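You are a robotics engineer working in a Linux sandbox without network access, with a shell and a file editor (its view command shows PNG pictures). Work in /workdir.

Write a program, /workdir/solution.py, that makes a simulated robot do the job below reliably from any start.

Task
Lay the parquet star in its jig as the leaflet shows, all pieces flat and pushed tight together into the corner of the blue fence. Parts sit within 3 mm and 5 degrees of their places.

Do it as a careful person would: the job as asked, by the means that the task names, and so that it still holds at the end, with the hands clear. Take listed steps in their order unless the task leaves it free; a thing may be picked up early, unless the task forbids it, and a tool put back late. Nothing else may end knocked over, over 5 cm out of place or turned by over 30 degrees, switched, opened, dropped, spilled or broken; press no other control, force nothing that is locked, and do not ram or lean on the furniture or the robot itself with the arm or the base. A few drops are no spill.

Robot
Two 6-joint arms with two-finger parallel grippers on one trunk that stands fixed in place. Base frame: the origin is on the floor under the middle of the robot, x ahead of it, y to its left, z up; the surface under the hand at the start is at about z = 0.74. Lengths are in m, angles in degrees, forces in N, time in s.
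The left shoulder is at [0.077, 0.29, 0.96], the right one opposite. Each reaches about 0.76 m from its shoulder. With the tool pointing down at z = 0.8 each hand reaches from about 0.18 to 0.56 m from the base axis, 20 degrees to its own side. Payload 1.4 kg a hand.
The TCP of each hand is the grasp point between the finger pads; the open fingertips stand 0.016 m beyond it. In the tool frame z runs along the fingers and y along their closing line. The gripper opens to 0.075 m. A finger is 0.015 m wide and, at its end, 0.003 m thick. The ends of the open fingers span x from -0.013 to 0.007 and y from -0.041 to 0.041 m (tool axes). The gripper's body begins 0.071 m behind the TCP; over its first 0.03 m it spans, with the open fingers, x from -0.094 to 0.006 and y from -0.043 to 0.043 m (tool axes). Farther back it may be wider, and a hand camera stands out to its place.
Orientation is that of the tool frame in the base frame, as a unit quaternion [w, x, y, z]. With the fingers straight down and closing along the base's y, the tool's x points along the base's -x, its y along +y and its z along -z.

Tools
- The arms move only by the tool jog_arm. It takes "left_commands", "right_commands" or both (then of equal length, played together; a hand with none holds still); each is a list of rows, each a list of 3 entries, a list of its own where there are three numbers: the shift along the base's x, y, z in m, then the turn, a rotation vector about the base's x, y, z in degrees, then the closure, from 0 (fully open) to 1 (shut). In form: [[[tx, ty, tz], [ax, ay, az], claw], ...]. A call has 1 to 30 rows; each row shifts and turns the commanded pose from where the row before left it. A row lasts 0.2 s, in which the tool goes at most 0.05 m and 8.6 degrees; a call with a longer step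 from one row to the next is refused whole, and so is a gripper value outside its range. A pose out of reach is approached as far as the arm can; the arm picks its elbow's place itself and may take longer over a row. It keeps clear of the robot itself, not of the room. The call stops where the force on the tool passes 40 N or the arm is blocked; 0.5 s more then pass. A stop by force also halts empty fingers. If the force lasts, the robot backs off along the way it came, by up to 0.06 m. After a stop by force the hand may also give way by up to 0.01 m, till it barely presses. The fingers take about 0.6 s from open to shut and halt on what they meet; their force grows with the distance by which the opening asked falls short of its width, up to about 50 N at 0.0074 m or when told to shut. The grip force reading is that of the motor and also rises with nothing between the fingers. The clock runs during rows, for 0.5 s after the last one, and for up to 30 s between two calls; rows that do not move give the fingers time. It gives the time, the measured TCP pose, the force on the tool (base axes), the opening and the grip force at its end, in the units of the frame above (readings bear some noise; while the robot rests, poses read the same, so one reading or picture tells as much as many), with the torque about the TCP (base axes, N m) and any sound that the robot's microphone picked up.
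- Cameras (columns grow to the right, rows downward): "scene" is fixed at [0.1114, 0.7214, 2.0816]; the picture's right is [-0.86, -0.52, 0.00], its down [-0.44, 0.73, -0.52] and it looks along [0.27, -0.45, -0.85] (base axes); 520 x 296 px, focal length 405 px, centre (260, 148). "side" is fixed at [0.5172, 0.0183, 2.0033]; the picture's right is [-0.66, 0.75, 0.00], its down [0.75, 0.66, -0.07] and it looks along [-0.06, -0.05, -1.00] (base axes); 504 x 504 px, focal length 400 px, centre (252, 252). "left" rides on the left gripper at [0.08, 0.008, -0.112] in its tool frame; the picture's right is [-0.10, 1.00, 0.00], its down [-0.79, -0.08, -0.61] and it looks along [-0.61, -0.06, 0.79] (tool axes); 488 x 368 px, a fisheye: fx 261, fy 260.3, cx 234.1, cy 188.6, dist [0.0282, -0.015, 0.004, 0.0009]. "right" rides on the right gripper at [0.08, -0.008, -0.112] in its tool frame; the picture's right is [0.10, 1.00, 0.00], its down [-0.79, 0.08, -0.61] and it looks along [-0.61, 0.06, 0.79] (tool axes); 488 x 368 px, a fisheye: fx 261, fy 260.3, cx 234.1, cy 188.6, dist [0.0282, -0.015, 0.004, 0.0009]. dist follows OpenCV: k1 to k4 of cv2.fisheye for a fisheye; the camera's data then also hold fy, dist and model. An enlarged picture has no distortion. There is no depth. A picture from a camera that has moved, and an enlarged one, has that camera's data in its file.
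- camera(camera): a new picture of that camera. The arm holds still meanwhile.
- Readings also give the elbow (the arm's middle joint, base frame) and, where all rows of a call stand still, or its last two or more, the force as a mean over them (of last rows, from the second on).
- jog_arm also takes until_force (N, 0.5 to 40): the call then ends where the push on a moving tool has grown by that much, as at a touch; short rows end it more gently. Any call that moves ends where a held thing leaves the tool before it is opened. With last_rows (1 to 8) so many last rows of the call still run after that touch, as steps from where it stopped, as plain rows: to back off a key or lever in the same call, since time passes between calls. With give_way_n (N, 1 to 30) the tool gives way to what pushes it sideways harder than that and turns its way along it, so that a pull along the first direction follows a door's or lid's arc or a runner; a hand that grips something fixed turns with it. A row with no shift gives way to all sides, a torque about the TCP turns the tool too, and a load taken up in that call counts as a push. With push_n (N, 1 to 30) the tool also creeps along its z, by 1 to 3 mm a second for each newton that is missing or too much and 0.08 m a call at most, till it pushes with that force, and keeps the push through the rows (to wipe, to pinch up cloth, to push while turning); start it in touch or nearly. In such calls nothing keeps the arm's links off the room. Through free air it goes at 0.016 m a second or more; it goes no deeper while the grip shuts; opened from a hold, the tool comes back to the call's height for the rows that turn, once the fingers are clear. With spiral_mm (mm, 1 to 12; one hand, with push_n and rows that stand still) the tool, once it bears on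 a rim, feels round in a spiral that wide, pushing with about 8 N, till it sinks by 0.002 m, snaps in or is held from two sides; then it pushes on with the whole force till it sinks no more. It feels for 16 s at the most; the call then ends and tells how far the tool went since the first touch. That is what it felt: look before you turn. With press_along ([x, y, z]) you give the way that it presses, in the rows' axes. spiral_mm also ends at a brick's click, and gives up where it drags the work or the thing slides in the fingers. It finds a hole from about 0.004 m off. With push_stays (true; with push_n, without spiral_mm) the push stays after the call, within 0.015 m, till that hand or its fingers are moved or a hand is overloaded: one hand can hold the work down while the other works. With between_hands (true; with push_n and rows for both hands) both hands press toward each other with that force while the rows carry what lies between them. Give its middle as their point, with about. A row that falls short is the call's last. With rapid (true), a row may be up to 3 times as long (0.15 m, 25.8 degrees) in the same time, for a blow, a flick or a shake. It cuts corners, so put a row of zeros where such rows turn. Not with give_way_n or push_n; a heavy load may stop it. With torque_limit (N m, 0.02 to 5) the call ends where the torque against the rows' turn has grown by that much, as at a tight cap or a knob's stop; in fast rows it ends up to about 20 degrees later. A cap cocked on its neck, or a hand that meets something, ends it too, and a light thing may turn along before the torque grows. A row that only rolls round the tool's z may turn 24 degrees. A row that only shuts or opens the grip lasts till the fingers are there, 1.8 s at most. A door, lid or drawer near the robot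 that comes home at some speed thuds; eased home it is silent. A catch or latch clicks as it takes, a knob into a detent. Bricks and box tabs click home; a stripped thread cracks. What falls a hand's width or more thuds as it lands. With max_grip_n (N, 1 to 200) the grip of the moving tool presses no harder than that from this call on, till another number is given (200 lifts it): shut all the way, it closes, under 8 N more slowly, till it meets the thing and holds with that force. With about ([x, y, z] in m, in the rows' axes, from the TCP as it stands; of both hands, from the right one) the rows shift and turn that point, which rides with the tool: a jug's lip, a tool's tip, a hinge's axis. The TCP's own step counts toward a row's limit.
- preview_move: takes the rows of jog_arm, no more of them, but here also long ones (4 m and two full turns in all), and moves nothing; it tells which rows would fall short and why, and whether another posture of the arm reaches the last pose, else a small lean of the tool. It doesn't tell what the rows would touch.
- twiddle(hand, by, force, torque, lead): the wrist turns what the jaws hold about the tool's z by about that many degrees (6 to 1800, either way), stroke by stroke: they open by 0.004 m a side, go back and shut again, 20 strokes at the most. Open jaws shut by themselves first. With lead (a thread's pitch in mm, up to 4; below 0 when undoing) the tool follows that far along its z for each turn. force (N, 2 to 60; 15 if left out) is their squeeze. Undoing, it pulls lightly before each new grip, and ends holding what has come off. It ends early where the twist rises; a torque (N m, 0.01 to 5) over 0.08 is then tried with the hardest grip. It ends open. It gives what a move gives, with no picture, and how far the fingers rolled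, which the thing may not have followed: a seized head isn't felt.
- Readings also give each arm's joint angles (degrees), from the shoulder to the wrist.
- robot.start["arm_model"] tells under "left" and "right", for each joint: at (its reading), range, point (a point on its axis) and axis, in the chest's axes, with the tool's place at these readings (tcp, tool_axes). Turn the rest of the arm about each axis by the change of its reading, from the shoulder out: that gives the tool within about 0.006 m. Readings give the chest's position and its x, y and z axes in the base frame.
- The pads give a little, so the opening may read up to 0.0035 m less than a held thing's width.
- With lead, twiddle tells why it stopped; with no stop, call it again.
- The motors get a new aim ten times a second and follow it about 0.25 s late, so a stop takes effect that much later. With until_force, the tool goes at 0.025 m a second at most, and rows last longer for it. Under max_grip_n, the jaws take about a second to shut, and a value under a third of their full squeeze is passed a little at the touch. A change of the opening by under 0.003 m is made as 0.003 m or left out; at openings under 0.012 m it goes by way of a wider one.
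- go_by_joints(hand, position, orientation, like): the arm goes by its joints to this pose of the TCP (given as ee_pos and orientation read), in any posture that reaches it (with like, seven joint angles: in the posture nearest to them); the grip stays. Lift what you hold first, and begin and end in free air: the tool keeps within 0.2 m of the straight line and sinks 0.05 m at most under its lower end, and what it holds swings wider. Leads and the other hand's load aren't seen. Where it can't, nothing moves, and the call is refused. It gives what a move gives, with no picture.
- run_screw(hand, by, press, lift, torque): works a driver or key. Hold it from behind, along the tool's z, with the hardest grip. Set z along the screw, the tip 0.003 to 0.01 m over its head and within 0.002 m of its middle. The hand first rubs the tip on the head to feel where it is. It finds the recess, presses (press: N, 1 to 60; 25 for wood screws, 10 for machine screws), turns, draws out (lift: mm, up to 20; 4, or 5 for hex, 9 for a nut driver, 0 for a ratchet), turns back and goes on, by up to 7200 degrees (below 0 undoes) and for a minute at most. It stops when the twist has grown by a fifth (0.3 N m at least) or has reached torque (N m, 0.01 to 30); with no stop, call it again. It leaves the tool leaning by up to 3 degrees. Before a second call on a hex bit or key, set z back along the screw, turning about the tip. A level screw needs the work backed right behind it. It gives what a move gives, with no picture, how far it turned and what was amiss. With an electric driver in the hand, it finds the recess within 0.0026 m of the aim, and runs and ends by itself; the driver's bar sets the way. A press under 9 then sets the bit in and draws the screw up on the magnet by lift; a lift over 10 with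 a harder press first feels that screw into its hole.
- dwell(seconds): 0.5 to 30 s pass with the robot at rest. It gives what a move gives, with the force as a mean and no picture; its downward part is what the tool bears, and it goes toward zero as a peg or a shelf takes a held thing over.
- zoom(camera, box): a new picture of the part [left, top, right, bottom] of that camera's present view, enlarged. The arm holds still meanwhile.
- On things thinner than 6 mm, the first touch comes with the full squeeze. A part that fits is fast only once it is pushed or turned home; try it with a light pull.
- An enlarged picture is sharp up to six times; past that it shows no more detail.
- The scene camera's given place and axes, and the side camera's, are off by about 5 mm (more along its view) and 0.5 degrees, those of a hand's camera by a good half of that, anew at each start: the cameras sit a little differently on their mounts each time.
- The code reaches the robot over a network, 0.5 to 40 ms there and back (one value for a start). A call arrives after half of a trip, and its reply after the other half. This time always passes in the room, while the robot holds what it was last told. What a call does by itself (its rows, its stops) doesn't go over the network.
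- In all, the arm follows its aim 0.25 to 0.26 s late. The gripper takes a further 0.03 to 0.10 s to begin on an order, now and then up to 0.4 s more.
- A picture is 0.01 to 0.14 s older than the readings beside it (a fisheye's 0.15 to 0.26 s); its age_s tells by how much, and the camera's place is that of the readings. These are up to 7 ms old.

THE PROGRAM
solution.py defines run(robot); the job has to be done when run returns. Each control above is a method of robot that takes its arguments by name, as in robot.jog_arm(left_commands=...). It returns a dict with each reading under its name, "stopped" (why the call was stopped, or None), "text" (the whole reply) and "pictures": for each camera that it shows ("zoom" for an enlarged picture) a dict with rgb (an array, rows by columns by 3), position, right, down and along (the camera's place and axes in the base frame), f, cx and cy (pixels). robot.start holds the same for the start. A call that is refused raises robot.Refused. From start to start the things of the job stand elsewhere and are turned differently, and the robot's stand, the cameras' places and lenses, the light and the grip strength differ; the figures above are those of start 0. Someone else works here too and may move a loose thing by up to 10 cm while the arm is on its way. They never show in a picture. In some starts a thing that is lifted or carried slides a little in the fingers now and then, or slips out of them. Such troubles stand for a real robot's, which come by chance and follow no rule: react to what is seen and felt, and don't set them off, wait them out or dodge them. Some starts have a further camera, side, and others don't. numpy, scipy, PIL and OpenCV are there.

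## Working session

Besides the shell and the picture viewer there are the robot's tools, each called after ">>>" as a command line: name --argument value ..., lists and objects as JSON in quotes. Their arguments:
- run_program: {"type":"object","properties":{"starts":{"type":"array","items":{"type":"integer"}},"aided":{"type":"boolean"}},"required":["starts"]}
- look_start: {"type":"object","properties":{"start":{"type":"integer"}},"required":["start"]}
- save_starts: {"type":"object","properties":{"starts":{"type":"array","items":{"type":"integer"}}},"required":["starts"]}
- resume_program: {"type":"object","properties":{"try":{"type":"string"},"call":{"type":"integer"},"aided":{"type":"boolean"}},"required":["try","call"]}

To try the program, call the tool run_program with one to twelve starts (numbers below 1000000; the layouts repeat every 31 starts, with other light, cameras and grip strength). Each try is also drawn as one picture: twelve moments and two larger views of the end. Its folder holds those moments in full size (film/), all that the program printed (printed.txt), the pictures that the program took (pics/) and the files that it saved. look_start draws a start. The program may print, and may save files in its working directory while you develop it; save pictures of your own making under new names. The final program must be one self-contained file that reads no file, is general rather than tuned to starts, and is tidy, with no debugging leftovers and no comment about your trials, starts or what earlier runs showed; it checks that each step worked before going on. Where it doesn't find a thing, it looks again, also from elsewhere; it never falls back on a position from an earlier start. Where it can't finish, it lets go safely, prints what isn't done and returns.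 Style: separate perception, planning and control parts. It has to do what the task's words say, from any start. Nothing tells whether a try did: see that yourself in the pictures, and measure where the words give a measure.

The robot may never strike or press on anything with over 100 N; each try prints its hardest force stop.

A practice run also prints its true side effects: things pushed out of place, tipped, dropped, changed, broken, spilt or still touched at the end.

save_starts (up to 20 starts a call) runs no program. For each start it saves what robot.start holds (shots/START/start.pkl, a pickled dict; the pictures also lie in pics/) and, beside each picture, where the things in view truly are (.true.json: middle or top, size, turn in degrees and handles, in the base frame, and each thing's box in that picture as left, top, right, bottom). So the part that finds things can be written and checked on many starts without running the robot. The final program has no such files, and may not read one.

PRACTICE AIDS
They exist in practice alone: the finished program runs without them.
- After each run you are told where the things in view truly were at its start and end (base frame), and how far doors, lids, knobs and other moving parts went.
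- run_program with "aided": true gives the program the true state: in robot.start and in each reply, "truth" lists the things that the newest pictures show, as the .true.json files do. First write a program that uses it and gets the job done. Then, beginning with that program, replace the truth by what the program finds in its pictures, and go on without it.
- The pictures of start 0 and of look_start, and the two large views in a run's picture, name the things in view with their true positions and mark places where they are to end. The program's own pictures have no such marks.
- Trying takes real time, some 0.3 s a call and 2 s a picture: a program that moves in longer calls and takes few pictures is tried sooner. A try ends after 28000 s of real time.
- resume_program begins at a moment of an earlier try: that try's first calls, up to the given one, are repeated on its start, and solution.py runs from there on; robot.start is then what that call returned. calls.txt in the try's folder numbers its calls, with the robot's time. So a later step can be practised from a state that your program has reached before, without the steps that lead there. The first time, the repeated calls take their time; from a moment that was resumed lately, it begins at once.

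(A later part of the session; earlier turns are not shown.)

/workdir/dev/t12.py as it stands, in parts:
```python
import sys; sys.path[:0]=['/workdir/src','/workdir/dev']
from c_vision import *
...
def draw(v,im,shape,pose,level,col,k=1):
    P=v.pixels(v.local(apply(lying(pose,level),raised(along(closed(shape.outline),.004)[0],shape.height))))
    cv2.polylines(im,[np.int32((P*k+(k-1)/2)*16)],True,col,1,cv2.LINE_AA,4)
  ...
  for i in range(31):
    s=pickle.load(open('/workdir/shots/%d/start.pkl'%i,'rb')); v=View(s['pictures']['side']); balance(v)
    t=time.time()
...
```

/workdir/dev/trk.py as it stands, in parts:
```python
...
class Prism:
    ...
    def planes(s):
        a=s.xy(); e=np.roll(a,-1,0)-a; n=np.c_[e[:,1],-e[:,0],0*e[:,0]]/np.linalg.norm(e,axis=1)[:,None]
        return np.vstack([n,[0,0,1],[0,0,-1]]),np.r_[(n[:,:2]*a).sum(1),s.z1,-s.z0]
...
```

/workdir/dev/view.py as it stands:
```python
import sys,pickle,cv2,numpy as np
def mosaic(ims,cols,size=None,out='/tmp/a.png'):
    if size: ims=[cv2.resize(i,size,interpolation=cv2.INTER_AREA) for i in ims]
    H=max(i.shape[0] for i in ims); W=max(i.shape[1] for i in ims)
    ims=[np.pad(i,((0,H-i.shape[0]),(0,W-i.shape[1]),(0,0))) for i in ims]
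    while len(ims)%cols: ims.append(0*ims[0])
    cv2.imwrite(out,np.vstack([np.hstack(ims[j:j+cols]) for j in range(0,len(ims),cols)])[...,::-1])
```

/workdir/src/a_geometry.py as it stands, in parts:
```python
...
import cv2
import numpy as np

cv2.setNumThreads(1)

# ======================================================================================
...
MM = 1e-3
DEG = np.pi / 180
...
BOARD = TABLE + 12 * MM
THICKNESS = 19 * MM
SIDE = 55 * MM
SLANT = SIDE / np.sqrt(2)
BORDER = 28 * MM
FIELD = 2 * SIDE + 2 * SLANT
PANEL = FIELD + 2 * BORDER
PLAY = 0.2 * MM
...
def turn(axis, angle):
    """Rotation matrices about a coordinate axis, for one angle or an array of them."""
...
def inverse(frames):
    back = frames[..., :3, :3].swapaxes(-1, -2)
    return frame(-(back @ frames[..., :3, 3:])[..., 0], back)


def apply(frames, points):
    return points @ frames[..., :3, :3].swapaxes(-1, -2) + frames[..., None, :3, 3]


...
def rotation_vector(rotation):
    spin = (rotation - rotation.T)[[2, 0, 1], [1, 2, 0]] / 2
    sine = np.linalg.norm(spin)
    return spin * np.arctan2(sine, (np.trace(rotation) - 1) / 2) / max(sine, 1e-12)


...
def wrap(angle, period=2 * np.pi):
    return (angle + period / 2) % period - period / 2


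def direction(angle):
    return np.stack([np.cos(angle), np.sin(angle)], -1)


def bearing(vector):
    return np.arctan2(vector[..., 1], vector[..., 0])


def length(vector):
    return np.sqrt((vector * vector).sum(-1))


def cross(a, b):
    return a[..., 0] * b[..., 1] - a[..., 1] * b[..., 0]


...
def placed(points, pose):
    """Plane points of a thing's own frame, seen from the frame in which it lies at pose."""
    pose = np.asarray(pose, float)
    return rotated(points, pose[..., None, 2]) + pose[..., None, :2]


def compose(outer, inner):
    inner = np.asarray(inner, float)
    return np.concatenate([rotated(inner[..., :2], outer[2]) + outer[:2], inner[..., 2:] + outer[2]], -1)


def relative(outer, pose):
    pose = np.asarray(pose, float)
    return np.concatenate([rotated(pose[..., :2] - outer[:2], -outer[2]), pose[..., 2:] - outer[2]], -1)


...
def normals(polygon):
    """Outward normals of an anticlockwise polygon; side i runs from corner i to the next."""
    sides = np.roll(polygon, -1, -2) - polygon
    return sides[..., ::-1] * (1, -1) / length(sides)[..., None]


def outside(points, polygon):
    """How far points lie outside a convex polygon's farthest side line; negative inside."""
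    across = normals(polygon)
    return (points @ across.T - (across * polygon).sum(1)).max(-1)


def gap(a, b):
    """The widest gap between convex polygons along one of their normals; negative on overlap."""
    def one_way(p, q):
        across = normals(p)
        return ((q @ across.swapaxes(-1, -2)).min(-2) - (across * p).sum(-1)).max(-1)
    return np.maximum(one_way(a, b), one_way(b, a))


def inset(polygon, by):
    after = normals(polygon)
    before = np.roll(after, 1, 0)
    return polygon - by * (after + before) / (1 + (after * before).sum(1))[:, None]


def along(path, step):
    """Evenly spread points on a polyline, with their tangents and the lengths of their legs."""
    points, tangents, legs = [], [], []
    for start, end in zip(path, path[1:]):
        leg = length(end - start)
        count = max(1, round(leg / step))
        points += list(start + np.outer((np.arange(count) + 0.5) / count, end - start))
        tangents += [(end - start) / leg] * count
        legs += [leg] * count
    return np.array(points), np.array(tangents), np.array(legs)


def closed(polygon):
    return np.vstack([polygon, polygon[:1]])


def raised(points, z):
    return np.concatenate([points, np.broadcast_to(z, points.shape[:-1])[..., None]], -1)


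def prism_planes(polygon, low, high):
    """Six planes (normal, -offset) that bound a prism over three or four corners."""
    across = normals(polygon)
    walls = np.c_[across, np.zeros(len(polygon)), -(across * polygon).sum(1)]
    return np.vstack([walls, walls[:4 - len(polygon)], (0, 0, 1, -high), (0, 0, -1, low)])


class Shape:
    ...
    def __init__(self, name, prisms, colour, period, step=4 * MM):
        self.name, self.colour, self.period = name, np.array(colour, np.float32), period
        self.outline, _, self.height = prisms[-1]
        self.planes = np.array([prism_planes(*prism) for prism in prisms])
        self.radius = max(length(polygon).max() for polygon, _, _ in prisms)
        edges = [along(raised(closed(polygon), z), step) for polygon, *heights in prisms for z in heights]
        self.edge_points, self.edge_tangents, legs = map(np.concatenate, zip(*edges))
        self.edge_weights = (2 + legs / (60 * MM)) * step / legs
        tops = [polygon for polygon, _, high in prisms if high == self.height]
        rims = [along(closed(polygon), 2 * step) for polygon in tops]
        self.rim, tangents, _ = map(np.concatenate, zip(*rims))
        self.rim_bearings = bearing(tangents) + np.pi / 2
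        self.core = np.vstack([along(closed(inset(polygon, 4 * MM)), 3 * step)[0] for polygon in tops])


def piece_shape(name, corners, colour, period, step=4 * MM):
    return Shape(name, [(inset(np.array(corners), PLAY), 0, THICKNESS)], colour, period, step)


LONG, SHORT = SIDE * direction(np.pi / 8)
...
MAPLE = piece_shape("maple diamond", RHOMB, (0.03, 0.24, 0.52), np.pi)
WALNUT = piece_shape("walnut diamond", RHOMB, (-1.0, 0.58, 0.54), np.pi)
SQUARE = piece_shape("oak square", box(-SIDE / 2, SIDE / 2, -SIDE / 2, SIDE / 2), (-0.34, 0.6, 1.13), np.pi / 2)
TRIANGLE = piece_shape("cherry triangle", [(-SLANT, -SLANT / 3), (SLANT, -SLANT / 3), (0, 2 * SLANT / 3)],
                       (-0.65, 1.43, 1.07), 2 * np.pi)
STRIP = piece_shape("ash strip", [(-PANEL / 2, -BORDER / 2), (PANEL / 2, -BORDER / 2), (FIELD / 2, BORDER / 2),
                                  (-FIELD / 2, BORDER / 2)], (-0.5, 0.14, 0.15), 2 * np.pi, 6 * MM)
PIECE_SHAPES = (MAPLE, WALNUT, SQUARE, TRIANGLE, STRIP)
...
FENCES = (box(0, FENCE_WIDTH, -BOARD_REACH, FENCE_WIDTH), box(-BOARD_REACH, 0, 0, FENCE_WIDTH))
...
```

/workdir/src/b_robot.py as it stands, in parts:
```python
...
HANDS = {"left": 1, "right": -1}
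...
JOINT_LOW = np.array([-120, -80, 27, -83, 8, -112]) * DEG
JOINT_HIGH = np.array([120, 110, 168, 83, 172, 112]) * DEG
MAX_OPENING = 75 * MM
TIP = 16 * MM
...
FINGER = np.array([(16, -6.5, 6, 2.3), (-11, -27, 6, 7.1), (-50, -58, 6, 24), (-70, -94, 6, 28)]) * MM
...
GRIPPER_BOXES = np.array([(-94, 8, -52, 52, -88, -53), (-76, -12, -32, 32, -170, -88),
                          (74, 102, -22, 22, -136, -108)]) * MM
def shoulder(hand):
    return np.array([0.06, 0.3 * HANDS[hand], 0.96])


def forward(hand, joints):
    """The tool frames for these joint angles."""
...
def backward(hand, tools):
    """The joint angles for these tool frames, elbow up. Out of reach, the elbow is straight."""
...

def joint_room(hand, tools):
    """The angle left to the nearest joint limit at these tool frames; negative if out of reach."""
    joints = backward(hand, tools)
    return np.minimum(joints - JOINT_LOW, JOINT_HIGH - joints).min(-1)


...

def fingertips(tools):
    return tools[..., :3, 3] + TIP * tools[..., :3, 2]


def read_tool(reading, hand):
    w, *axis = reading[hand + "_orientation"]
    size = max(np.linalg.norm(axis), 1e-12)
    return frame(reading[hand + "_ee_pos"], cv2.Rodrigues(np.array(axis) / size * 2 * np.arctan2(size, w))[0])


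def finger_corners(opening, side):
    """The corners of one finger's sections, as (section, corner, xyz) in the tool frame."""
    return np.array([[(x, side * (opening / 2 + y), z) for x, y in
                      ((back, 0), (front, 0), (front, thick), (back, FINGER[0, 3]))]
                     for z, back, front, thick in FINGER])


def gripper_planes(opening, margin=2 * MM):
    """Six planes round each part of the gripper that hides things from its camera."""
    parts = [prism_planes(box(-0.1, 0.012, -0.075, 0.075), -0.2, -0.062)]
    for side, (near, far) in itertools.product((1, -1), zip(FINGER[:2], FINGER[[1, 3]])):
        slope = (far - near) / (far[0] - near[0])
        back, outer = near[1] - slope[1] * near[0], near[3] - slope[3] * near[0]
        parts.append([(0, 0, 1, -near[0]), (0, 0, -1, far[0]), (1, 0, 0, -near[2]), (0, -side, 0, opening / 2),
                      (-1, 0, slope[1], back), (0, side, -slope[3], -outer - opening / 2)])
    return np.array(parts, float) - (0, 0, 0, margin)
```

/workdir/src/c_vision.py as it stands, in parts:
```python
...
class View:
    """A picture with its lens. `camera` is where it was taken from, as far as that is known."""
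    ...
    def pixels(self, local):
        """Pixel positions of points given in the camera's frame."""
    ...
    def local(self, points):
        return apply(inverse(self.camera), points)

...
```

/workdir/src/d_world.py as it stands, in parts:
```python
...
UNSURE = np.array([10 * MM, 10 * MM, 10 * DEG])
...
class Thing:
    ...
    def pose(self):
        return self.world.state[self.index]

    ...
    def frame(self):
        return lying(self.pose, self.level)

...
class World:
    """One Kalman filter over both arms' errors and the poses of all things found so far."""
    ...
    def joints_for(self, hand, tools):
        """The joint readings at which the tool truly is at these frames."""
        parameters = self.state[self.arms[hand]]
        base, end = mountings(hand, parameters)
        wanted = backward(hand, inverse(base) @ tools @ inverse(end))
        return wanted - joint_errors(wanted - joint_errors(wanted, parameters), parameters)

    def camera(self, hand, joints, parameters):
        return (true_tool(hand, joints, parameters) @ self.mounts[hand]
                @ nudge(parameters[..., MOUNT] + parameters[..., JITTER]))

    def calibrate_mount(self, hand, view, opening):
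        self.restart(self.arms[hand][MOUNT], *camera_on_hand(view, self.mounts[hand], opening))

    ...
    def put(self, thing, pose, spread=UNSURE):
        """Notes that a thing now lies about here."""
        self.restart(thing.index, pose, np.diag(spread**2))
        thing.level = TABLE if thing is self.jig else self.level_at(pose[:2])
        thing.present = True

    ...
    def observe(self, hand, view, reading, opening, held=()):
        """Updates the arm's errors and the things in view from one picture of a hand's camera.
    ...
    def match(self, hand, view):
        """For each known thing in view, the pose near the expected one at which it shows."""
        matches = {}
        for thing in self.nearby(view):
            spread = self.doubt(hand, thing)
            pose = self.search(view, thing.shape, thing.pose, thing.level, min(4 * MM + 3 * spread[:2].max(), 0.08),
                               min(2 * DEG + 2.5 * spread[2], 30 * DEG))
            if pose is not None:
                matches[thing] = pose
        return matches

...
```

```bash
cd /workdir; python - <<'E'
import re
s=open('src/b_robot.py').read()
old=s[s.index('def joint_room'):s.index('def fingertips')]
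new='''def joint_room(joints):
    """The angle left to the nearest joint limit; negative if out of reach."""
    return np.minimum(joints - JOINT_LOW, JOINT_HIGH - joints).min(-1)


def posture(tip, heading, tilt=0.0, roll=0.0):
    """The fingertips are at tip and point down but for a tilt toward heading. At no roll the
    camera looks along the heading and the fingers close across it."""
    return np.stack(np.broadcast_arrays(*np.moveaxis(np.asarray(tip, float), -1, 0), heading, tilt, roll), -1)


def tool_frame(postures):
    rotation = turn(2, postures[..., 3]) @ turn(1, np.pi - postures[..., 4]) @ turn(2, postures[..., 5])
    return frame(postures[..., :3] - TIP * rotation[..., 2], rotation)


'''
open('src/b_robot.py','w').write(s.replace(old,new))
E
cat > dev/lab.py <<'E'
# experiment helpers
import sys,pickle,traceback; sys.path[:0]=['/workdir/src','/workdir/dev']
from d_world import *
from t12 import draw
np.set_printoptions(suppress=True,linewidth=200,precision=1)
def smooth(n):
    t=np.arange(1,n+1)/n; return t**3*(10-15*t+6*t*t)
def polar(hand,p):
    d=p[:2]-shoulder(hand)[:2]; a=bearing(d); return np.r_[a,length(d),p[2],wrap(p[3]-a),p[4],p[5]]
def unpolar(hand,c):
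    return posture(raised(shoulder(hand)[:2]+c[:,1:2]*direction(c[:,0]),c[:,2]),c[:,3]+c[:,0],c[:,4],c[:,5])
class Arm:
    def __init__(s,robot,world,hand,start=None):
        s.robot,s.world,s.hand=robot,world,hand; s.take(start or robot.start); s.aim=s.reading; s.asked=MAX_OPENING
        s.posture=posture(fingertips(s.reading),0.); s.bias=np.zeros(6); s.n=0; s.held=()
    def take(s,r):
        s.reply=r; s.reading=read_tool(r,s.hand); s.opening=r[s.hand+'_gripper_width']; s.force=np.array(r[s.hand+'_contact_force'])
    def aims(s,P): return forward(s.hand,s.world.joints_for(s.hand,tool_frame(P))+s.bias)
    def play(s,aims,rest=1,**kw):
        rows=[]; c=float(np.clip(1-s.asked/MAX_OPENING,0,1))
        for a in aims:
            d=a[:3,3]-s.aim[:3,3]; w=rotation_vector(a[:3,:3]@s.aim[:3,:3].T)/DEG; k=int(max(length(d)/.049,length(w)/8.5))+1
            rows+=[[list(d/k),list(w/k),c]]*k; s.aim=a
        rows+=[[[0,0,0],[0,0,0],c]]*rest
        for i in range(0,len(rows),30):
            s.take(s.robot.jog_arm(**{s.hand+'_commands':rows[i:i+30]},**kw))
            if s.reply['stopped']: print('STOP',s.reply['stopped']); s.aim=s.reading; return False
        return True
    def travel(s,goal,opening=None,rest=2):
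        if opening is not None: s.asked=opening
        a,b=polar(s.hand,s.posture),polar(s.hand,goal); s.bias=np.zeros(6)
        span=(abs(b-a)/DEG*[1.5,2.5,2.5,.6,1,.6]).max(); n=int(max(3,1.4*span**.5,span/3.5))+1
        s.posture=goal; return s.play(s.aims(unpolar(s.hand,a+smooth(n)[:,None]*(b-a))),rest)
    def slide(s,goal,step=8*MM,rest=1,opening=None,**kw):
        if opening is not None: s.asked=opening
        d=goal-s.posture; d[3:]=wrap(d[3:]); n=int(max(2,length(d[:3])/step,abs(d[3:]).max()/(3*DEG)))+1
        t=np.arange(1,n+1)/n; P=s.posture+(t*t*(3-2*t))[:,None]*d; s.posture=goal; return s.play(s.aims(P),rest,**kw)
    def grip(s,opening,rest=1,**kw): s.asked=opening; s.play([],rest,**kw)
    @property
    def tool(s): return s.world.tool(s.hand,s.reading)
    def error(s):
        T,G=s.tool,tool_frame(s.posture); return np.r_[(fingertips(T)-fingertips(G))/MM,rotation_vector(T[:3,:3]@G[:3,:3].T)/DEG]
    def settle(s,tol=1.0,tries=3,log=False):
        for i in range(tries):
            e=s.error()
            if log: print('  settle',e)
            if length(e[:3])<tol: return
            s.bias=s.bias+s.world.joints_for(s.hand,tool_frame(s.posture))-backward(s.hand,s.reading); s.play([s.aims(s.posture)],1)
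        if log: print('  settle',s.error())
    def look(s,mount=False,save=None):
        r=s.robot.camera(camera=s.hand); pic=r['pictures'][s.hand]; v=View(pic); W=s.world; s.truth=r.get('truth')
        if mount: W.calibrate_mount(s.hand,v,s.opening)
        W.observe(s.hand,v,s.reading,s.opening,s.held); s.view=v
        if save:
            im=pic['rgb'].copy()
            for p in W.things: draw(v,im,p.shape,p.pose,p.level,(0,255,0) if p.seen_at==W.pictures else (255,0,255))
            cv2.imwrite(save+'.png',im[...,::-1])
        return v
def survey(arm,extra=()):
    s=HANDS[arm.hand]
    for i,(x,y,z,h,t) in enumerate([(.45,.17,.93,-20,10),(.52,.15,.91,-35,15),(.40,.15,.92,-10,0),(.52,.35,.93,0,12),(.60,.36,.93,0,28),(.40,.33,.94,0,0),*extra,(.28,.40,.96,0,0)]):
        arm.travel(posture((x,y*s,z),h*s*DEG,t*DEG)); arm.look(mount=i==0,save='s_%s%d'%(arm.hand[0],i))
def near(W,x,y): return min((p for p in W.pieces if p.present),key=lambda p:length(p.pose[:2]-(x,y)))
def show(p): return (p.pose*[1e3,1e3,1/DEG]).round(1)
def up(P,z): return P+np.r_[0,0,z,0,0,0]
def room(arm,P): return joint_room(arm.world.joints_for(arm.hand,tool_frame(P)))/DEG
E
cat > solution.py <<'E'
import sys; sys.path[:0]=['/workdir/dev']
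from lab import *
def run(robot):
  try:
    W=World(robot.start); L=Arm(robot,W,'left'); survey(L)
    print(len(W.pieces),show(W.jig),round(W.jig.score,2))
    p=near(W,.52,.28); J=W.jig
    def gp(): 
        return posture(np.r_[p.pose[:2]+.003*direction(h),p.level+.007],h,30*DEG)
    h=wrap(p.pose[2],np.pi/2); L.travel(up(gp(),.045)); L.look(save='a'); h=wrap(p.pose[2],np.pi/2); print('piece',show(p))
    L.slide(gp()); L.settle(log=True); L.look(save='b'); print('piece',show(p),L.error(),L.force)
    L.grip(0); print('gripped',L.opening,L.reply['left_finger_force'],L.error(),L.force)
    rel=relative(np.r_[L.posture[:2],L.posture[3]],p.pose); p.present=False
    L.held=[SQUARE.planes@inverse(p.frame)@L.tool-(0,0,0,.004)]
    L.slide(up(gp(),.05)); L.look(save='c'); print('lifted',L.opening,L.error())
    G=posture((.58,-.0,BOARD+.007),0.,30*DEG); print('room',room(L,G))
    L.travel(up(G,.03)); L.look(save='d'); L.settle(log=True); L.slide(up(G,-.002)); print('down',L.error(),L.force)
    L.grip(.064); print('open',L.opening,L.error(),L.force); W.put(p,compose(np.r_[G[:2],G[3]],rel),UNSURE/3); L.held=(); print('expected',show(p))
    L.slide(up(G,.04)+[-.03,0,0,0,0,0]*np.array(0)); L.travel(posture((.52,.0,BOARD+.045),0.,40*DEG),.03); L.look(save='e'); print('placed',show(p),p.score)
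    # two-finger push to the far fence
    x,y=p.pose[:2]; S=posture((x-.0275-.014,y,BOARD+.008),0.,40*DEG); L.slide(up(S,.03)); L.slide(S); L.settle(log=True)
    E=S.copy(); E[0]=J.pose[0]-.055-.005+.008; print('room',room(L,E)); L.slide(E,5*MM); print('pushed',L.error(),L.force)
    E[0]-=.02; L.slide(E); L.slide(up(E,.035)); W.put(p,np.r_[J.pose[0]-.0275,y,0]); L.look(save='f'); print('after push',show(p),p.score,show(J))
    # side push with shut fingers
    x,y=p.pose[:2]; S=posture((x-.003,y-.0275-.010,BOARD+.007),-25*DEG,35*DEG); print('room',room(L,S)); L.travel(up(S,.035),0.); L.slide(S); L.settle(log=True)
    E=S.copy(); E[1]=J.pose[1]-.055-.005+.008; L.slide(E,5*MM); print('pushed',L.error(),L.force)
    E[1]-=.02; L.slide(E); L.slide(up(E,.035)); W.put(p,np.r_[J.pose[:2]-.0275,0]); L.look(save='g'); print('after side push',show(p),p.score,show(J))
    L.travel(posture((.5,.1,.86),0.,20*DEG),.075); L.look(save='h'); print('final',show(p),p.score,show(J))
  except Exception: print(traceback.format_exc()[-900:])
E
```

```text
(no output)
```

>>> run_program --starts '[3]'

```text
start 3: the program ran to its end; ended at 76 s after 54 calls; force stops 0; side effects: none; picture: runs/015_start3/film.png
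truly, at the start (base frame, m): maple diamond middle [0.354, 0.179, 0.749], turned -61.0 degrees; walnut diamond middle [0.332, -0.187, 0.749], turned -89.0 degrees; maple diamond middle [0.44, 0.185, 0.749], turned -92.0 degrees; walnut diamond middle [0.418, -0.242, 0.749], turned -65.0 degrees; maple diamond middle [0.388, -0.366, 0.749], turned -105.0 degrees; walnut diamond middle [0.334, 0.041, 0.749], turned 64.0 degrees; maple diamond middle [0.371, -0.475, 0.749], turned -7.0 degrees; walnut diamond middle [0.372, 0.328, 0.749], turned -171.0 degrees; oak square middle [0.515, 0.165, 0.749], turned -82.0 degrees; cherry triangle middle [0.368, 0.476, 0.749], turned 9.0 degrees; ash border strip middle [0.625, 0.276, 0.749], turned -89.0 degrees; oak square middle [0.511, -0.26, 0.749], turned -35.0 degrees; cherry triangle middle [0.484, -0.591, 0.749], turned -79.0 degrees; ash border strip middle [0.591, -0.363, 0.749], turned -92.0 degrees; oak square middle [0.516, 0.284, 0.749], turned -127.0 degrees; cherry triangle middle [0.468, 0.447, 0.749], turned -103.0 degrees
truly, at the end (base frame, m): maple diamond middle [0.354, 0.179, 0.749], turned -61.0 degrees; walnut diamond middle [0.332, -0.187, 0.749], turned -89.0 degrees; maple diamond middle [0.44, 0.185, 0.749], turned -92.0 degrees; walnut diamond middle [0.418, -0.242, 0.749], turned -65.0 degrees; maple diamond middle [0.388, -0.366, 0.749], turned -105.0 degrees; walnut diamond middle [0.334, 0.041, 0.749], turned 64.0 degrees; maple diamond middle [0.371, -0.475, 0.749], turned -7.0 degrees; walnut diamond middle [0.372, 0.328, 0.749], turned -171.0 degrees; oak square middle [0.515, 0.165, 0.749], turned -82.0 degrees; cherry triangle middle [0.368, 0.476, 0.749], turned 9.0 degrees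; ash border strip middle [0.625, 0.276, 0.749], turned -89.0 degrees; oak square middle [0.511, -0.26, 0.749], turned -35.0 degrees; cherry triangle middle [0.484, -0.591, 0.749], turned -79.0 degrees; ash border strip middle [0.591, -0.363, 0.749], turned -92.0 degrees; oak square middle [0.572, 0.024, 0.761], turned -91.0 degrees; cherry triangle middle [0.468, 0.447, 0.749], turned -103.0 degrees
9 [630.4  56.8  -2.2] 0.57
piece [514.6 273.9  51.1]
  settle [-0.8 -0.   1.4 -0.   0.1  0.2]
  settle [-0.2  0.3 -1.3  0.   0.4  0.2]
  settle [-0.5 -0.1 -2.2  0.  -0.   0.1]
  settle [ 1.3  0.1 -0.8  0.1 -0.2  0.1]
piece [514.7 273.9  51.2] [ 1.1 -0.2 -0.7  0.2 -0.2  0.1] [ 0.3 -0.2 -1.7]
gripped 0.0538 53.7 [ 0.8  0.1 -0.5 -0.  -0.5 -0.4] [ 3.8 -0.1  0. ]
lifted 0.0538 [-0.4 -0.6 -1.3 -0.2 -0.3 -0.4]
room -12.712169827019084
  settle [-9.1  5.8 -4.9 -0.   0.7 -0.4]
  settle [-5.5  4.2  1.4 -0.  -0.4 -0.1]
  settle [-8.6  4.7 -4.1 -0.   0.2  0.3]
  settle [-10.4   6.3   0.1  -0.4  -0.6   0.3]
down [-9.4  5.5  4.9 -0.  -0.1  0.3] [-4.4  2.   0.6]
open 0.0637 [-9.7  5.7  5.1 -0.   0.   0.3] [ 0.2  0.2 -0.3]
expected [577.    0.   90.1]
placed [578.2   1.3  88.6] 0.7696307621071209
  settle [ 5.2 -2.4 10.1 -0.4 -1.4  0.4]
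  settle [ 7.5 -1.8  8.3 -0.5 -2.2  0.1]
  settle [ 7.2 -2.   7.1 -0.2 -2.1  0.1]
  settle [ 6.9 -2.   6.  -0.1 -2.   0.3]
room 27.944289382398043
pushed [ 2.1 -4.   4.6 -0.3 -0.4  0.3] [-9.2  1.  21.4]
after push [601.9   1.3   0. ] 0.7696307621071209 [629.4  55.6  -2.4]
room -12.746630466841772
  settle [-7.3  4.6  0.8  0.3  0.   0.4]
  settle [-6.   3.5 -0.9 -0.2 -0.1  0.1]
  settle [-5.9  4.   0.8 -0.6 -0.4 -0. ]
  settle [-3.3  2.7  9.1 -2.2 -3.  -0.3]
pushed [10.4 -4.2 -0.2  0.4  0.2 -0.2] [ 3.6 -2.3 -1.9]
after side push [559.6  12.1  -2.6] 0.7369913222734321 [630.8  56.6  -2.2]
final [560.   12.3  -2.7] 0.8077458576488759 [630.6  56.3  -2.3]
```

```bash
cd /workdir; cat > dev/m.py <<'E'
import sys,cv2; sys.path[:0]=['/workdir/dev']
from view import mosaic
d=sys.argv[1]; cols=int(sys.argv[2]); names=sys.argv[3:]
ims=[cv2.imread('/workdir/runs/%s/%s.png'%(d,n))[...,::-1].copy() for n in names]
for im,n in zip(ims,names): cv2.putText(im,n,(4,14),0,.5,(255,255,0),1)
mosaic(ims,cols)
E
python dev/m.py 015_start3 3 a b c d e f && echo ok
```

```text
ok
```

View /tmp/a.png

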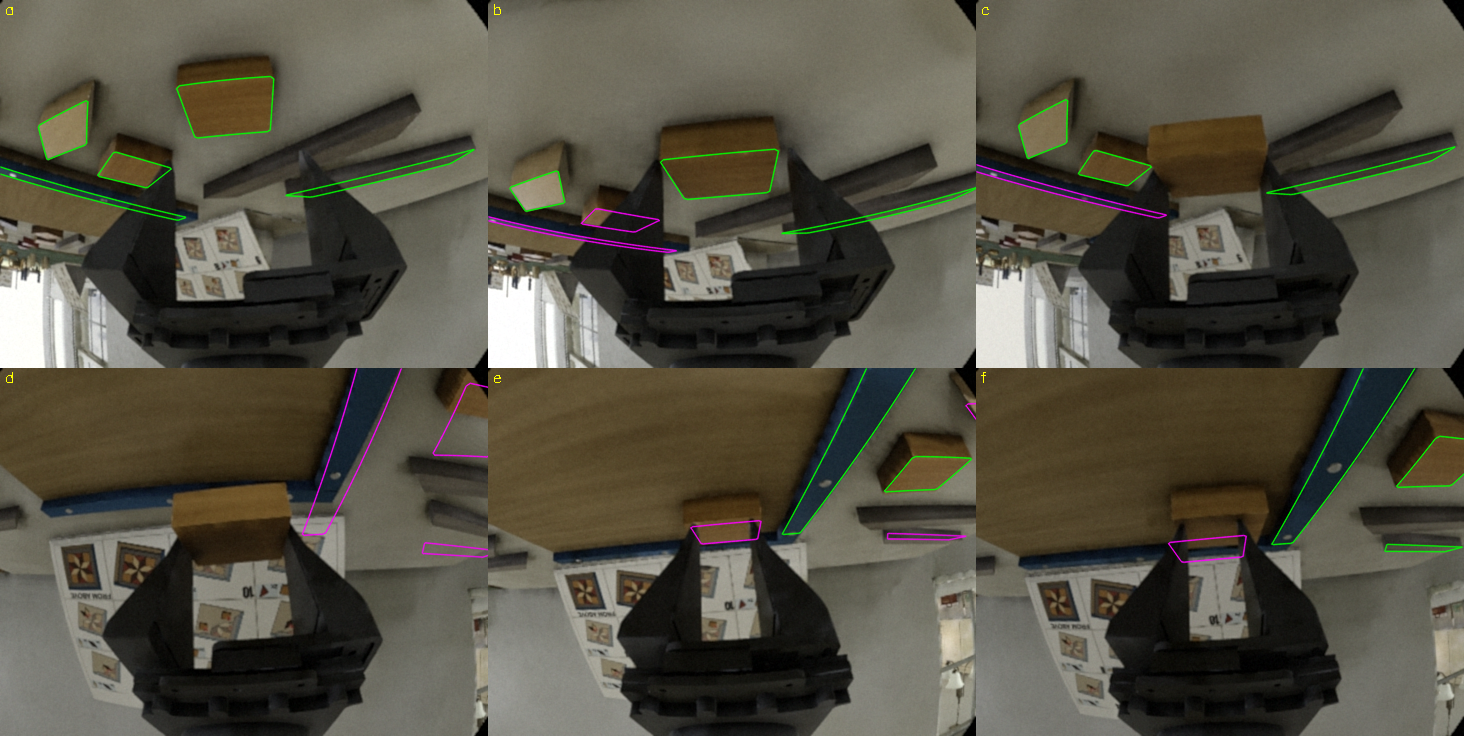

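```bash
cd /workdir/dev; cat > t25.py <<'E'
from t12 import *
ims=[]
for i in (2,10,15,17,19,20,22,24,25,27):
    s=pickle.load(open('/workdir/shots/%d/start.pkl'%i,'rb')); v=View(s['pictures']['side'])
    G=np.stack(np.meshgrid(np.arange(1.0,.12,-.0025),np.arange(.8,-.8,-.0025),indexing='ij'),-1)
    im=cv2.remap(s['pictures']['side']['rgb'],v.pixels(v.local(raised(G,.755))).astype(np.float32),None,cv2.INTER_CUBIC)
    im=np.clip(im*(130/np.median(im[100:280,100:540])),0,255).astype(np.uint8)[:290,40:600].copy()
    for y in(.3,-.3): cv2.circle(im,(int((.8-y)/.0025)-40,int(.94/.0025)),int(.70/.0025),(255,0,0),1)
    cv2.putText(im,str(i),(4,14),0,.5,(255,255,0),1); ims.append(im[:230])
mosaic(ims,3)
E
python t25.py && echo ok
```

```text
ok
```

View /tmp/a.png

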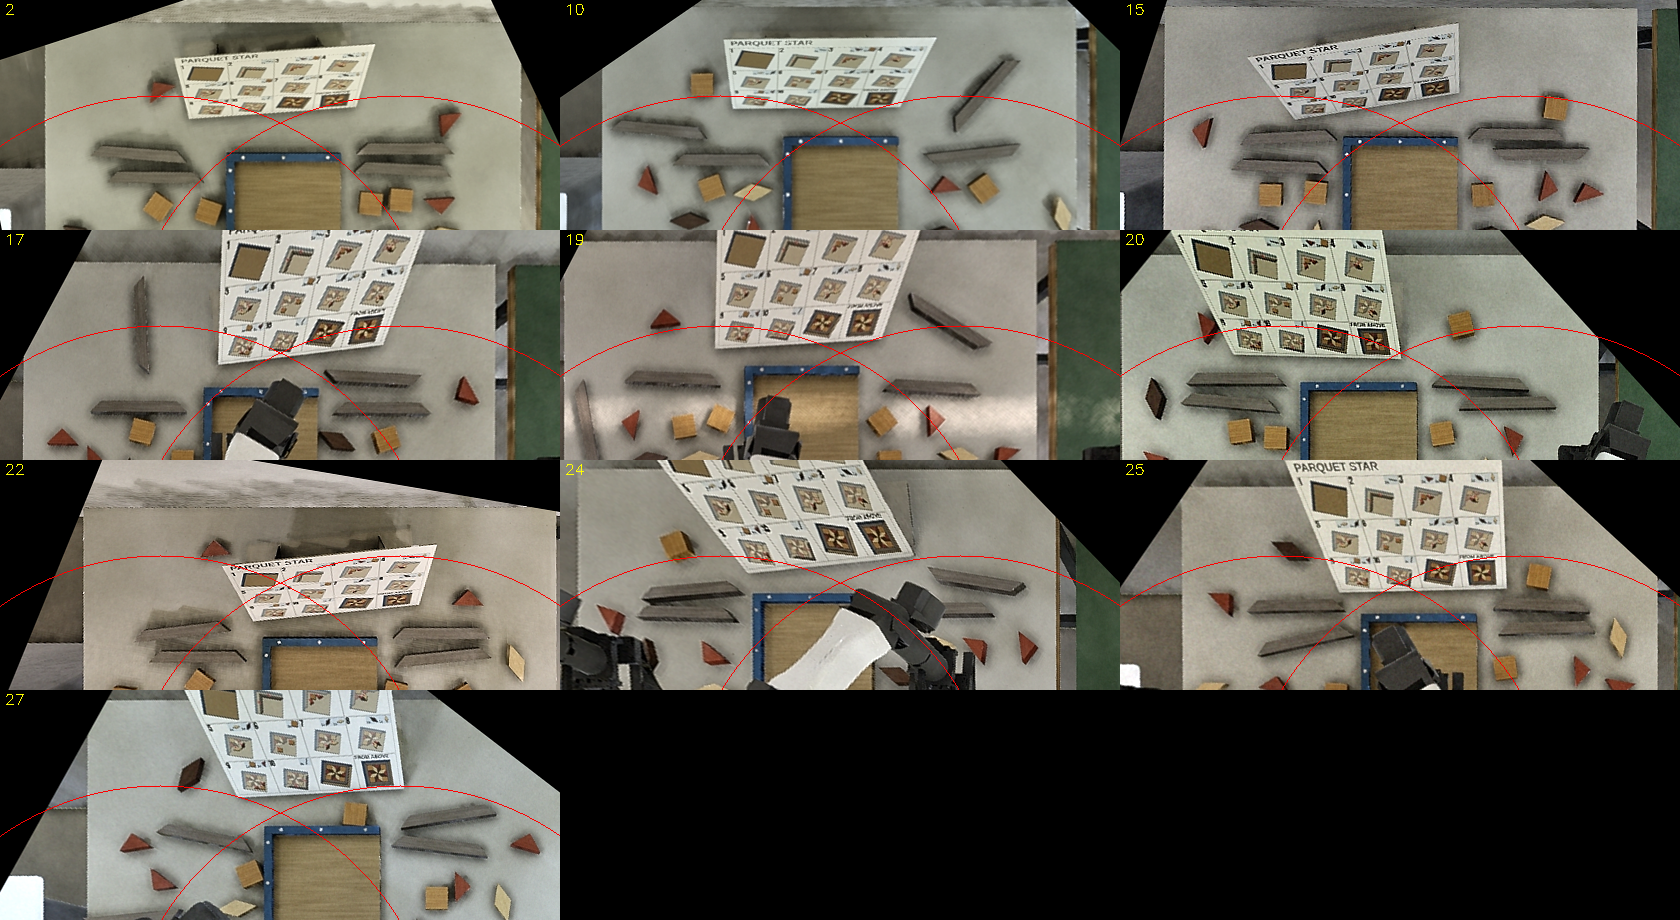

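```bash
cd /workdir; python - <<'E'
s=open('src/a_geometry.py').read()
s=s.replace('''import numpy as np

cv2''','''import numpy as np
from scipy import sparse

cv2''')
s=s.replace('''def inset(polygon, by):''','''def least_gap(polygons, others, far=40 * MM):
    """For each quadrilateral its gap to the nearest of the others, up to `far`."""
    flat = polygons.reshape(-1, 4, 2)
    middles = flat.mean(1)
    sizes = length(flat - middles[:, None]).max(1)
    gaps = np.full(len(flat), far)
    for other in others:
        close = outside(middles, other) < gaps + sizes
        gaps[close] = np.minimum(gaps[close], gap(flat[close], other))
    return gaps.reshape(polygons.shape[:-2])


def inset(polygon, by):''')
s=s.replace('''def prism_planes(polygon, low, high):
    """Six planes (normal, -offset) that bound a prism over three or four corners."""
    across = normals(polygon)
    walls = np.c_[across, np.zeros(len(polygon)), -(across * polygon).sum(1)]
    return np.vstack([walls, walls[:4 - len(polygon)], (0, 0, 1, -high), (0, 0, -1, low)])
''','''def prism_planes(polygon, low, high):
    """The six planes (normal, -offset) that bound a prism over a quadrilateral."""
    across = normals(polygon)
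    walls = np.c_[across, np.zeros(4), -(across * polygon).sum(1)]
    return np.vstack([walls, (0, 0, 1, -high), (0, 0, -1, low)])
''')
s=s.replace('''        self.radius = max(length(polygon).max() for polygon, _, _ in prisms)
        edges = [along(raised(closed(polygon), z), step) for polygon, *heights in prisms for z in heights]
''','''        self.radius = max(length(polygon).max() for polygon, _, _ in prisms)
        self.area = cross(self.outline, np.roll(self.outline, -1, 0)).sum() / 2
        edges = [along(raised(closed(polygon), z), step) for polygon, *heights in prisms for z in heights]
''')
s=s.replace('''    for start, end in zip(path, path[1:]):
        leg = length(end - start)
        count = max(1, round(leg / step))
''','''    for start, end in zip(path, path[1:]):
        leg = length(end - start)
        count = max(leg > MM, round(leg / step))
''')
s=s.replace("count = max(leg > MM, round(leg / step))","count = max(int(leg > MM), round(leg / step))")
s=s.replace('''TRIANGLE = piece_shape("cherry triangle", [(-SLANT, -SLANT / 3), (SLANT, -SLANT / 3), (0, 2 * SLANT / 3)],
                       (-0.65, 1.43, 1.07), 2 * np.pi)''','''APEX = 2 * SLANT / 3 - PLAY
TRIANGLE = piece_shape("cherry triangle", [(-SLANT, -SLANT / 3), (SLANT, -SLANT / 3), (PLAY, APEX), (-PLAY, APEX)],
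                       (-0.65, 1.43, 1.07), 2 * np.pi)''')
s=s.replace('''        self.core = np.vstack([along(closed(inset(polygon, 4 * MM)), 3 * step)[0] for polygon in tops])
''','''        core = np.vstack([along(closed(inset(polygon, 4 * MM)), 3 * step)[0] for polygon in tops])
        self.core = core[np.min([outside(core, polygon) for polygon in tops], 0) < -3.9 * MM]
''')
s+='''
# The leaflet leans away from the robot; its frame is at the middle of its lower edge.
LEAFLET_WIDTH, LEAFLET_HEIGHT, LEAFLET_SLOPE = 0.42, 0.297, 60 * DEG


class Slot:
    """A piece's place in the pattern, given by its bearing from the star's middle."""

    def __init__(self, shape, degrees, leeway=0.0):
        angle = degrees * DEG
        distance, yaw = {STRIP: ((FIELD + BORDER) / 2, angle + np.pi / 2),
                         TRIANGLE: (FIELD / 2 - SLANT / 3, angle + np.pi / 2),
                         SQUARE: ((FIELD - SIDE) / np.sqrt(2), 0)}.get(shape, (LONG, angle))
        self.shape, self.leeway = shape, leeway
        self.pose = np.r_[(distance * direction(angle) - PANEL / 2) * (1 - PLAY / BORDER), yaw]


# The leaflet's order. The left triangle is left a little out until the two diamonds after it are
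# in, since the second of them slides in between it and the first.
SLOTS = [Slot(STRIP, 0), Slot(STRIP, 90),
         Slot(SQUARE, 45), Slot(TRIANGLE, 0), Slot(TRIANGLE, 90, leeway=12 * MM),
         Slot(MAPLE, 22.5), Slot(WALNUT, 67.5),
         Slot(MAPLE, 112.5), Slot(WALNUT, -22.5),
         Slot(SQUARE, -45), Slot(SQUARE, 135),
         Slot(WALNUT, 157.5), Slot(MAPLE, -67.5),
         Slot(MAPLE, -157.5), Slot(WALNUT, -112.5),
         Slot(SQUARE, -135), Slot(TRIANGLE, -90), Slot(TRIANGLE, 180),
         Slot(STRIP, -90), Slot(STRIP, 180)]
'''
open('src/a_geometry.py','w').write(s)

s=open('src/b_robot.py').read()
old=s[s.index('def finger_corners'):s.index('def gripper_planes')]
new='''def finger_corners(opening):
    """The corners of the fingers' sections in the tool frame, as (finger, section, corner, xyz)."""
    corners = np.array([[(back, 0, z), (front, 0, z), (front, thick, z), (back, FINGER[0, 3], z)]
                        for z, back, front, thick in FINGER])
    corners = corners + np.multiply.outer(opening, (0, 0.5, 0))[..., None, None, :]
    return np.stack([corners, corners * (1, -1, 1)], -4)


def finger_prints(postures, openings, level):
    """Quadrilaterals round what the fingers have below a level, and whether they have any."""
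    tools = tool_frame(postures)[..., None, None, :, :]
    tips, roots = np.moveaxis(apply(tools, finger_corners(openings)[..., :2, :, :]), -3, 0)
    share = np.clip((level - tips[..., 2:]) / np.maximum(roots[..., 2:] - tips[..., 2:], MM), 0, 1.6)
    points = np.concatenate([tips, tips + share * (roots - tips)], -2)
    ways = direction(postures[..., 3, None, None] + np.array([45, 135, 225, 315]) * DEG)
    extent = ways @ points[..., :2].swapaxes(-1, -2) - (points[..., None, :, 2] > level + 1e-6)
    corners = np.take_along_axis(points[..., :2], extent.argmax(-1)[..., None], -2)
    return corners + 0.1 * MM * ways, tips[..., 2].min(-1) < level


def box_points(x0, x1, y0, y1, z0, z1):
    sides = [np.linspace(a, b, 2 + int((b - a) / 0.025)) for a, b in ((x0, x1), (y0, y1), (z0, z1))]
    return np.array([p for p in itertools.product(*sides) if p[0] == x1 or p[1] in (y0, y1) or p[2] == z1])


BODY_POINTS = np.vstack([box_points(*part) for part in GRIPPER_BOXES])
HULL_POINTS = np.vstack([list(itertools.product(*part.reshape(3, 2))) for part in GRIPPER_BOXES]
                        + [finger_corners(MAX_OPENING)[:, 0].reshape(-1, 3)])


'''
open('src/b_robot.py','w').write(s.replace(old,new))
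E
cat > src/e_slide.py <<'E'
from d_world import *

# ======================================================================================
# Planning: how pieces slide when the fingertips push them
# ======================================================================================

SLIDE_STEP = 2 * MM
WOOD_FRICTION, FINGER_FRICTION = 0.5, 0.6
FINGER_MOBILITY = 0.3


def contacts(first, second):
    """For pairs of quadrilaterals: their gap, the normal toward the second, and the two points
    at which they meet first, with the gaps there."""
    rows = np.arange(len(first))
    both = np.stack([first, second], 1)
    across = normals(both)
    apart = ((across @ both[:, ::-1].swapaxes(-1, -2)).min(-1) - (across * both).sum(-1)).reshape(-1, 8)
    side, face = np.divmod(apart.argmax(1), 4)
    normal, start = across[rows, side, face], both[rows, side, face]
    facing = (across[rows, 1 - side] * normal[:, None]).sum(-1).argmin(1)
    ends = both[rows[:, None], 1 - side[:, None], (facing[:, None] + (0, 1)) % 4]
    span = length(both[rows, side, (face + 1) % 4] - start)[:, None]
    run = cross(normal[:, None], ends - start[:, None])
    kept = np.clip(run, 0, span)
    share = (kept - run[:, :1]) / np.minimum(run[:, 1:] - run[:, :1], -1e-9)
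    points = ends[:, :1] + np.clip(share, 0, 1)[..., None] * (ends[:, 1:] - ends[:, :1])
    gaps = ((points - start[:, None]) * normal[:, None]).sum(-1) + (abs(share - 0.5) > 0.502)
    return apart.max(1), normal * (1 - 2 * side)[:, None], points, gaps


def contact_forces(jacobian, mobility, slack, friction, forces, rounds=40):
    """Normal and frictional forces that keep the contacts from closing further."""
    response = (jacobian.multiply(mobility) @ jacobian.T).tocsr()
    rate = 1 / (abs(response) @ np.ones(len(slack)) + 1e-9)
    ahead, count = forces, len(friction)
    for _ in range(rounds):
        new = ahead - rate * (response @ ahead + slack)
        new[:count] = np.maximum(new[:count], 0)
        new[count:] = np.clip(new[count:], -friction * new[:count], friction * new[:count])
        ahead, forces = new + 0.8 * (new - forces), new
    return forces


def slide(shapes, poses, walls, prints, ways, steps, grippiness=1.0):
    """Simulates pushes side by side and gives the poses as (push, step, piece, pose).

    Each push moves a pair of finger prints, held by a spring, along its way.
    """
    pushes, count = len(ways), len(shapes)
    outlines = np.array([shape.outline for shape in shapes] + list(walls))
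    local = np.concatenate([np.broadcast_to(outlines, (pushes,) + outlines.shape), prints], 1)
    bodies = count + 2
    owner = np.r_[np.arange(count), [count] * len(walls), count + 1, count + 1].astype(int)
    state = np.tile(np.vstack([poses, np.zeros((2, 3))]), (pushes, 1, 1))
    mobility = [SQUARE.area / shape.area * np.array([1, 1, (0.52 * shape.radius) ** -2]) for shape in shapes]
    mobility = np.tile(np.r_[np.ravel(mobility), 0, 0, 0, FINGER_MOBILITY, FINGER_MOBILITY, 0], pushes)
    radii = np.array([shape.radius for shape in shapes] + [0, 0])
    first, second = np.array([(i, j) for i, j in itertools.combinations(range(len(owner)), 2)
                              if owner[i] != owner[j]]).T
    by_finger = owner[second] == count + 1
    friction = np.where(by_finger, FINGER_FRICTION, WOOD_FRICTION) * np.broadcast_to(grippiness, pushes)[:, None]
    resting = placed(local[0], state[0, owner])
    at_rest = np.where(by_finger, 0, gap(resting[first], resting[second]))
    apart, overlap = np.tile(at_rest, (pushes, 1)), np.minimum(at_rest, 0)
    awake = np.tile(np.arange(bodies) == count + 1, (pushes, 1))
    forces = np.zeros((2, pushes, len(first), 2))
    history = [state[:, :count]]
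    for step in range(1, steps + 1):
        push, pair = np.nonzero((apart < 2 * SLIDE_STEP) & (awake[:, owner[first]] | awake[:, owner[second]]))
        corners = [placed(local[push, part[pair]], state[push, owner[part[pair]]]) for part in (first, second)]
        apart[push, pair], normal, points, gaps = contacts(*corners)
        row, end = np.nonzero(gaps < 2 * SLIDE_STEP)
        push, pair = push[row], pair[row]
        meeting = owner[np.c_[first[pair], second[pair]]]
        levers = points[row, end, None] - state[push[:, None], meeting, :2]
        axes = np.stack([normal[row], normal[row, ::-1] * (-1, 1)])[:, :, None] * np.array([[-1], [1]])
        entries = np.concatenate([axes, cross(levers, axes)[..., None]], -1)
        columns = np.broadcast_to(3 * (bodies * push[:, None] + meeting)[..., None] + np.arange(3), entries.shape)
        jacobian = sparse.csr_matrix((entries.ravel(), columns.ravel(), np.arange(0, entries.size + 1, 6)),
                                     shape=(2 * len(row), state.size))
        move = np.zeros_like(state)
        move[:, -1, :2] = step * SLIDE_STEP * ways - state[:, -1, :2]
        slack = jacobian @ move.ravel() + np.r_[gaps[row, end] - overlap[pair], np.zeros(len(row))]
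        found = contact_forces(jacobian, mobility, slack, friction[push, pair], forces[:, push, pair, end].ravel())
        forces[:] = 0
        forces[:, push, pair, end] = found.reshape(2, -1)
        move += (mobility * (jacobian.T @ found)).reshape(state.shape)
        state = state + move
        swept = length(move[..., :2]) + abs(move[..., 2]) * radii
        awake |= swept > 0.02 * MM
        apart -= swept[:, owner[first]] + swept[:, owner[second]]
        history.append(state[:, :count])
    return np.stack(history, 1)
E
cat > dev/t26.py <<'E'
import sys,time; sys.path[:0]=['/workdir/src','/workdir/dev']
from e_slide import *
np.set_printoptions(suppress=True,linewidth=200,precision=1)
print([ (s.name,len(s.core),len(s.rim),round(s.area*1e6)) for s in PIECE_SHAPES])
O=[placed(s.shape.outline,s.pose) for s in SLOTS]
print('min gaps',np.array([min(gap(a,b) for b in O+list(FENCES) if b is not a) for a in O])/MM)
# S1 pushed into the corner, from 12 mm out
S=SLOTS[:3]; poses=np.array([s.pose for s in S]); poses[2]+=(-.012,-.010,.05)
n=200; ang=np.linspace(0,90,n)*DEG; ways=direction(ang)
tip=poses[2,:2]-ways*(.0275/np.maximum(*abs(ways).T)+.014)[:,None]
P=posture(raised(tip,BOARD+.006),ang,20*DEG); pr,ok=finger_prints(P,np.zeros(n),BOARD+THICKNESS)
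print((pr[0]-tip[0])/MM)
t=time.time(); H=slide([s.shape for s in S],poses,FENCES,pr,ways,18); print(time.time()-t)
for k in range(0,n,25): print(int(ang[k]/DEG),[((H[k,j,2]-S[2].pose)*[1e3,1e3,1/DEG]).round(1).tolist() for j in(6,10,14,18)],abs(H[k,-1,:2,:2]-poses[:2,:2]).max().round(4))
S=SLOTS; poses=np.array([s.pose for s in S]); poses[:,:2]*=1.02; poses[-1,0]-=.008
ways=direction(np.linspace(-10,10,n)*DEG); tip=poses[-1,:2]-ways*.028
P=posture(raised(tip,BOARD+.006),0.,20*DEG); pr,ok=finger_prints(P,np.full(n,.06),BOARD+THICKNESS)
t=time.time(); H=slide([s.shape for s in S],poses,FENCES,pr,ways,16); print(time.time()-t)
T=np.array([s.pose for s in S])
for j in (0,10,16): print(((H[100,j]-T)[:,:2]/MM).T)
E
python dev/t26.py
```

```text
[('maple diamond', 16, 28, 2095), ('walnut diamond', 16, 28, 2095), ('oak square', 16, 28, 2981), ('cherry triangle', 13, 24, 1475), ('ash strip', 26, 42, 5940)]
min gaps [-0.7 -0.7  0.1  0.1  0.1  0.1  0.1  0.1  0.1  0.1  0.1  0.1  0.1  0.1  0.1  0.1  0.1  0.1 -0.7 -0.7]
[[[  9.5   2.4]
  [-11.2   5.2]
  [-11.2  -0.1]
  [  9.5  -0.1]]

 [[  9.5   0.1]
  [-11.2   0.1]
  [-11.2  -5.2]
  [  9.5  -2.4]]]
0.08971929550170898
0 [[-5.2, -10.4, 2.0], [0.5, -10.6, 0.1], [0.4, -10.4, -0.2], [0.4, -10.3, -0.2]] 0.0003
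11 [[-5.4, -8.2, 3.6], [-0.1, -6.4, 1.6], [0.6, -5.6, -0.2], [0.5, -5.5, -0.2]] 0.0002
22 [[-5.7, -6.9, 3.5], [0.1, -4.1, 1.6], [0.7, -3.0, -0.3], [0.7, -2.6, -0.3]] 0.0002
33 [[-6.7, -6.3, 4.7], [-1.0, -2.5, 3.6], [0.7, -0.5, -0.2], [0.7, 0.1, -0.3]] 0.0002
45 [[-7.4, -5.0, 3.3], [-1.5, -0.5, 1.6], [0.4, 0.4, -0.1], [0.4, 0.4, -0.0]] 0.0002
56 [[-8.3, -3.6, -1.5], [-5.7, 0.5, 0.1], [-5.2, 0.5, 0.3], [-4.6, 0.5, 0.2]] 0.0002
67 [[-8.3, -2.3, 2.1], [-6.6, 0.5, 0.1], [-6.4, 0.5, 0.1], [-6.1, 0.5, 0.2]] 0.0002
79 [[-10.1, -2.6, 2.1], [-8.8, 0.6, 0.1], [-8.7, 0.6, 0.2], [-8.5, 0.6, 0.2]] 0.0002
0.9266512393951416
[[ -0.3  -2.4  -1.1  -0.8  -2.4  -1.5  -2.   -2.8  -1.5  -1.1  -3.7  -3.4  -2.   -3.4  -2.8  -3.7  -2.4  -4.   -2.4 -12.6]
 [ -2.4  -0.3  -1.1  -2.4  -0.8  -2.   -1.5  -1.5  -2.8  -3.7  -1.1  -2.   -3.4  -2.8  -3.4  -3.7  -4.   -2.4  -4.6  -2.4]]
[[-0.3 -2.1 -1.1 -0.8 -1.7 -1.5 -1.  -0.9 -1.5 -1.1 -0.7 -1.  -1.  -1.  -0.9 -0.7 -1.7 -0.8 -2.1 -0.6]
 [-2.4 -0.2 -1.1 -2.4 -0.7 -2.  -1.7 -1.6 -2.8 -3.7 -1.1 -2.3 -3.2 -2.6 -3.2 -3.7 -4.1 -2.4 -4.7 -2.4]]
[[ 0.5 -0.4  0.7  0.7 -0.   1.   1.2  1.7  1.   0.9  2.   2.1  1.5  2.3  1.9  2.6  0.5  2.4 -0.7  2.6]
 [-2.4  0.  -1.2 -2.4 -0.2 -2.1 -2.1 -2.4 -2.8 -3.8 -1.9 -2.8 -3.1 -2.9 -3.1 -4.2 -4.9 -3.1 -6.6 -3.3]]
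```

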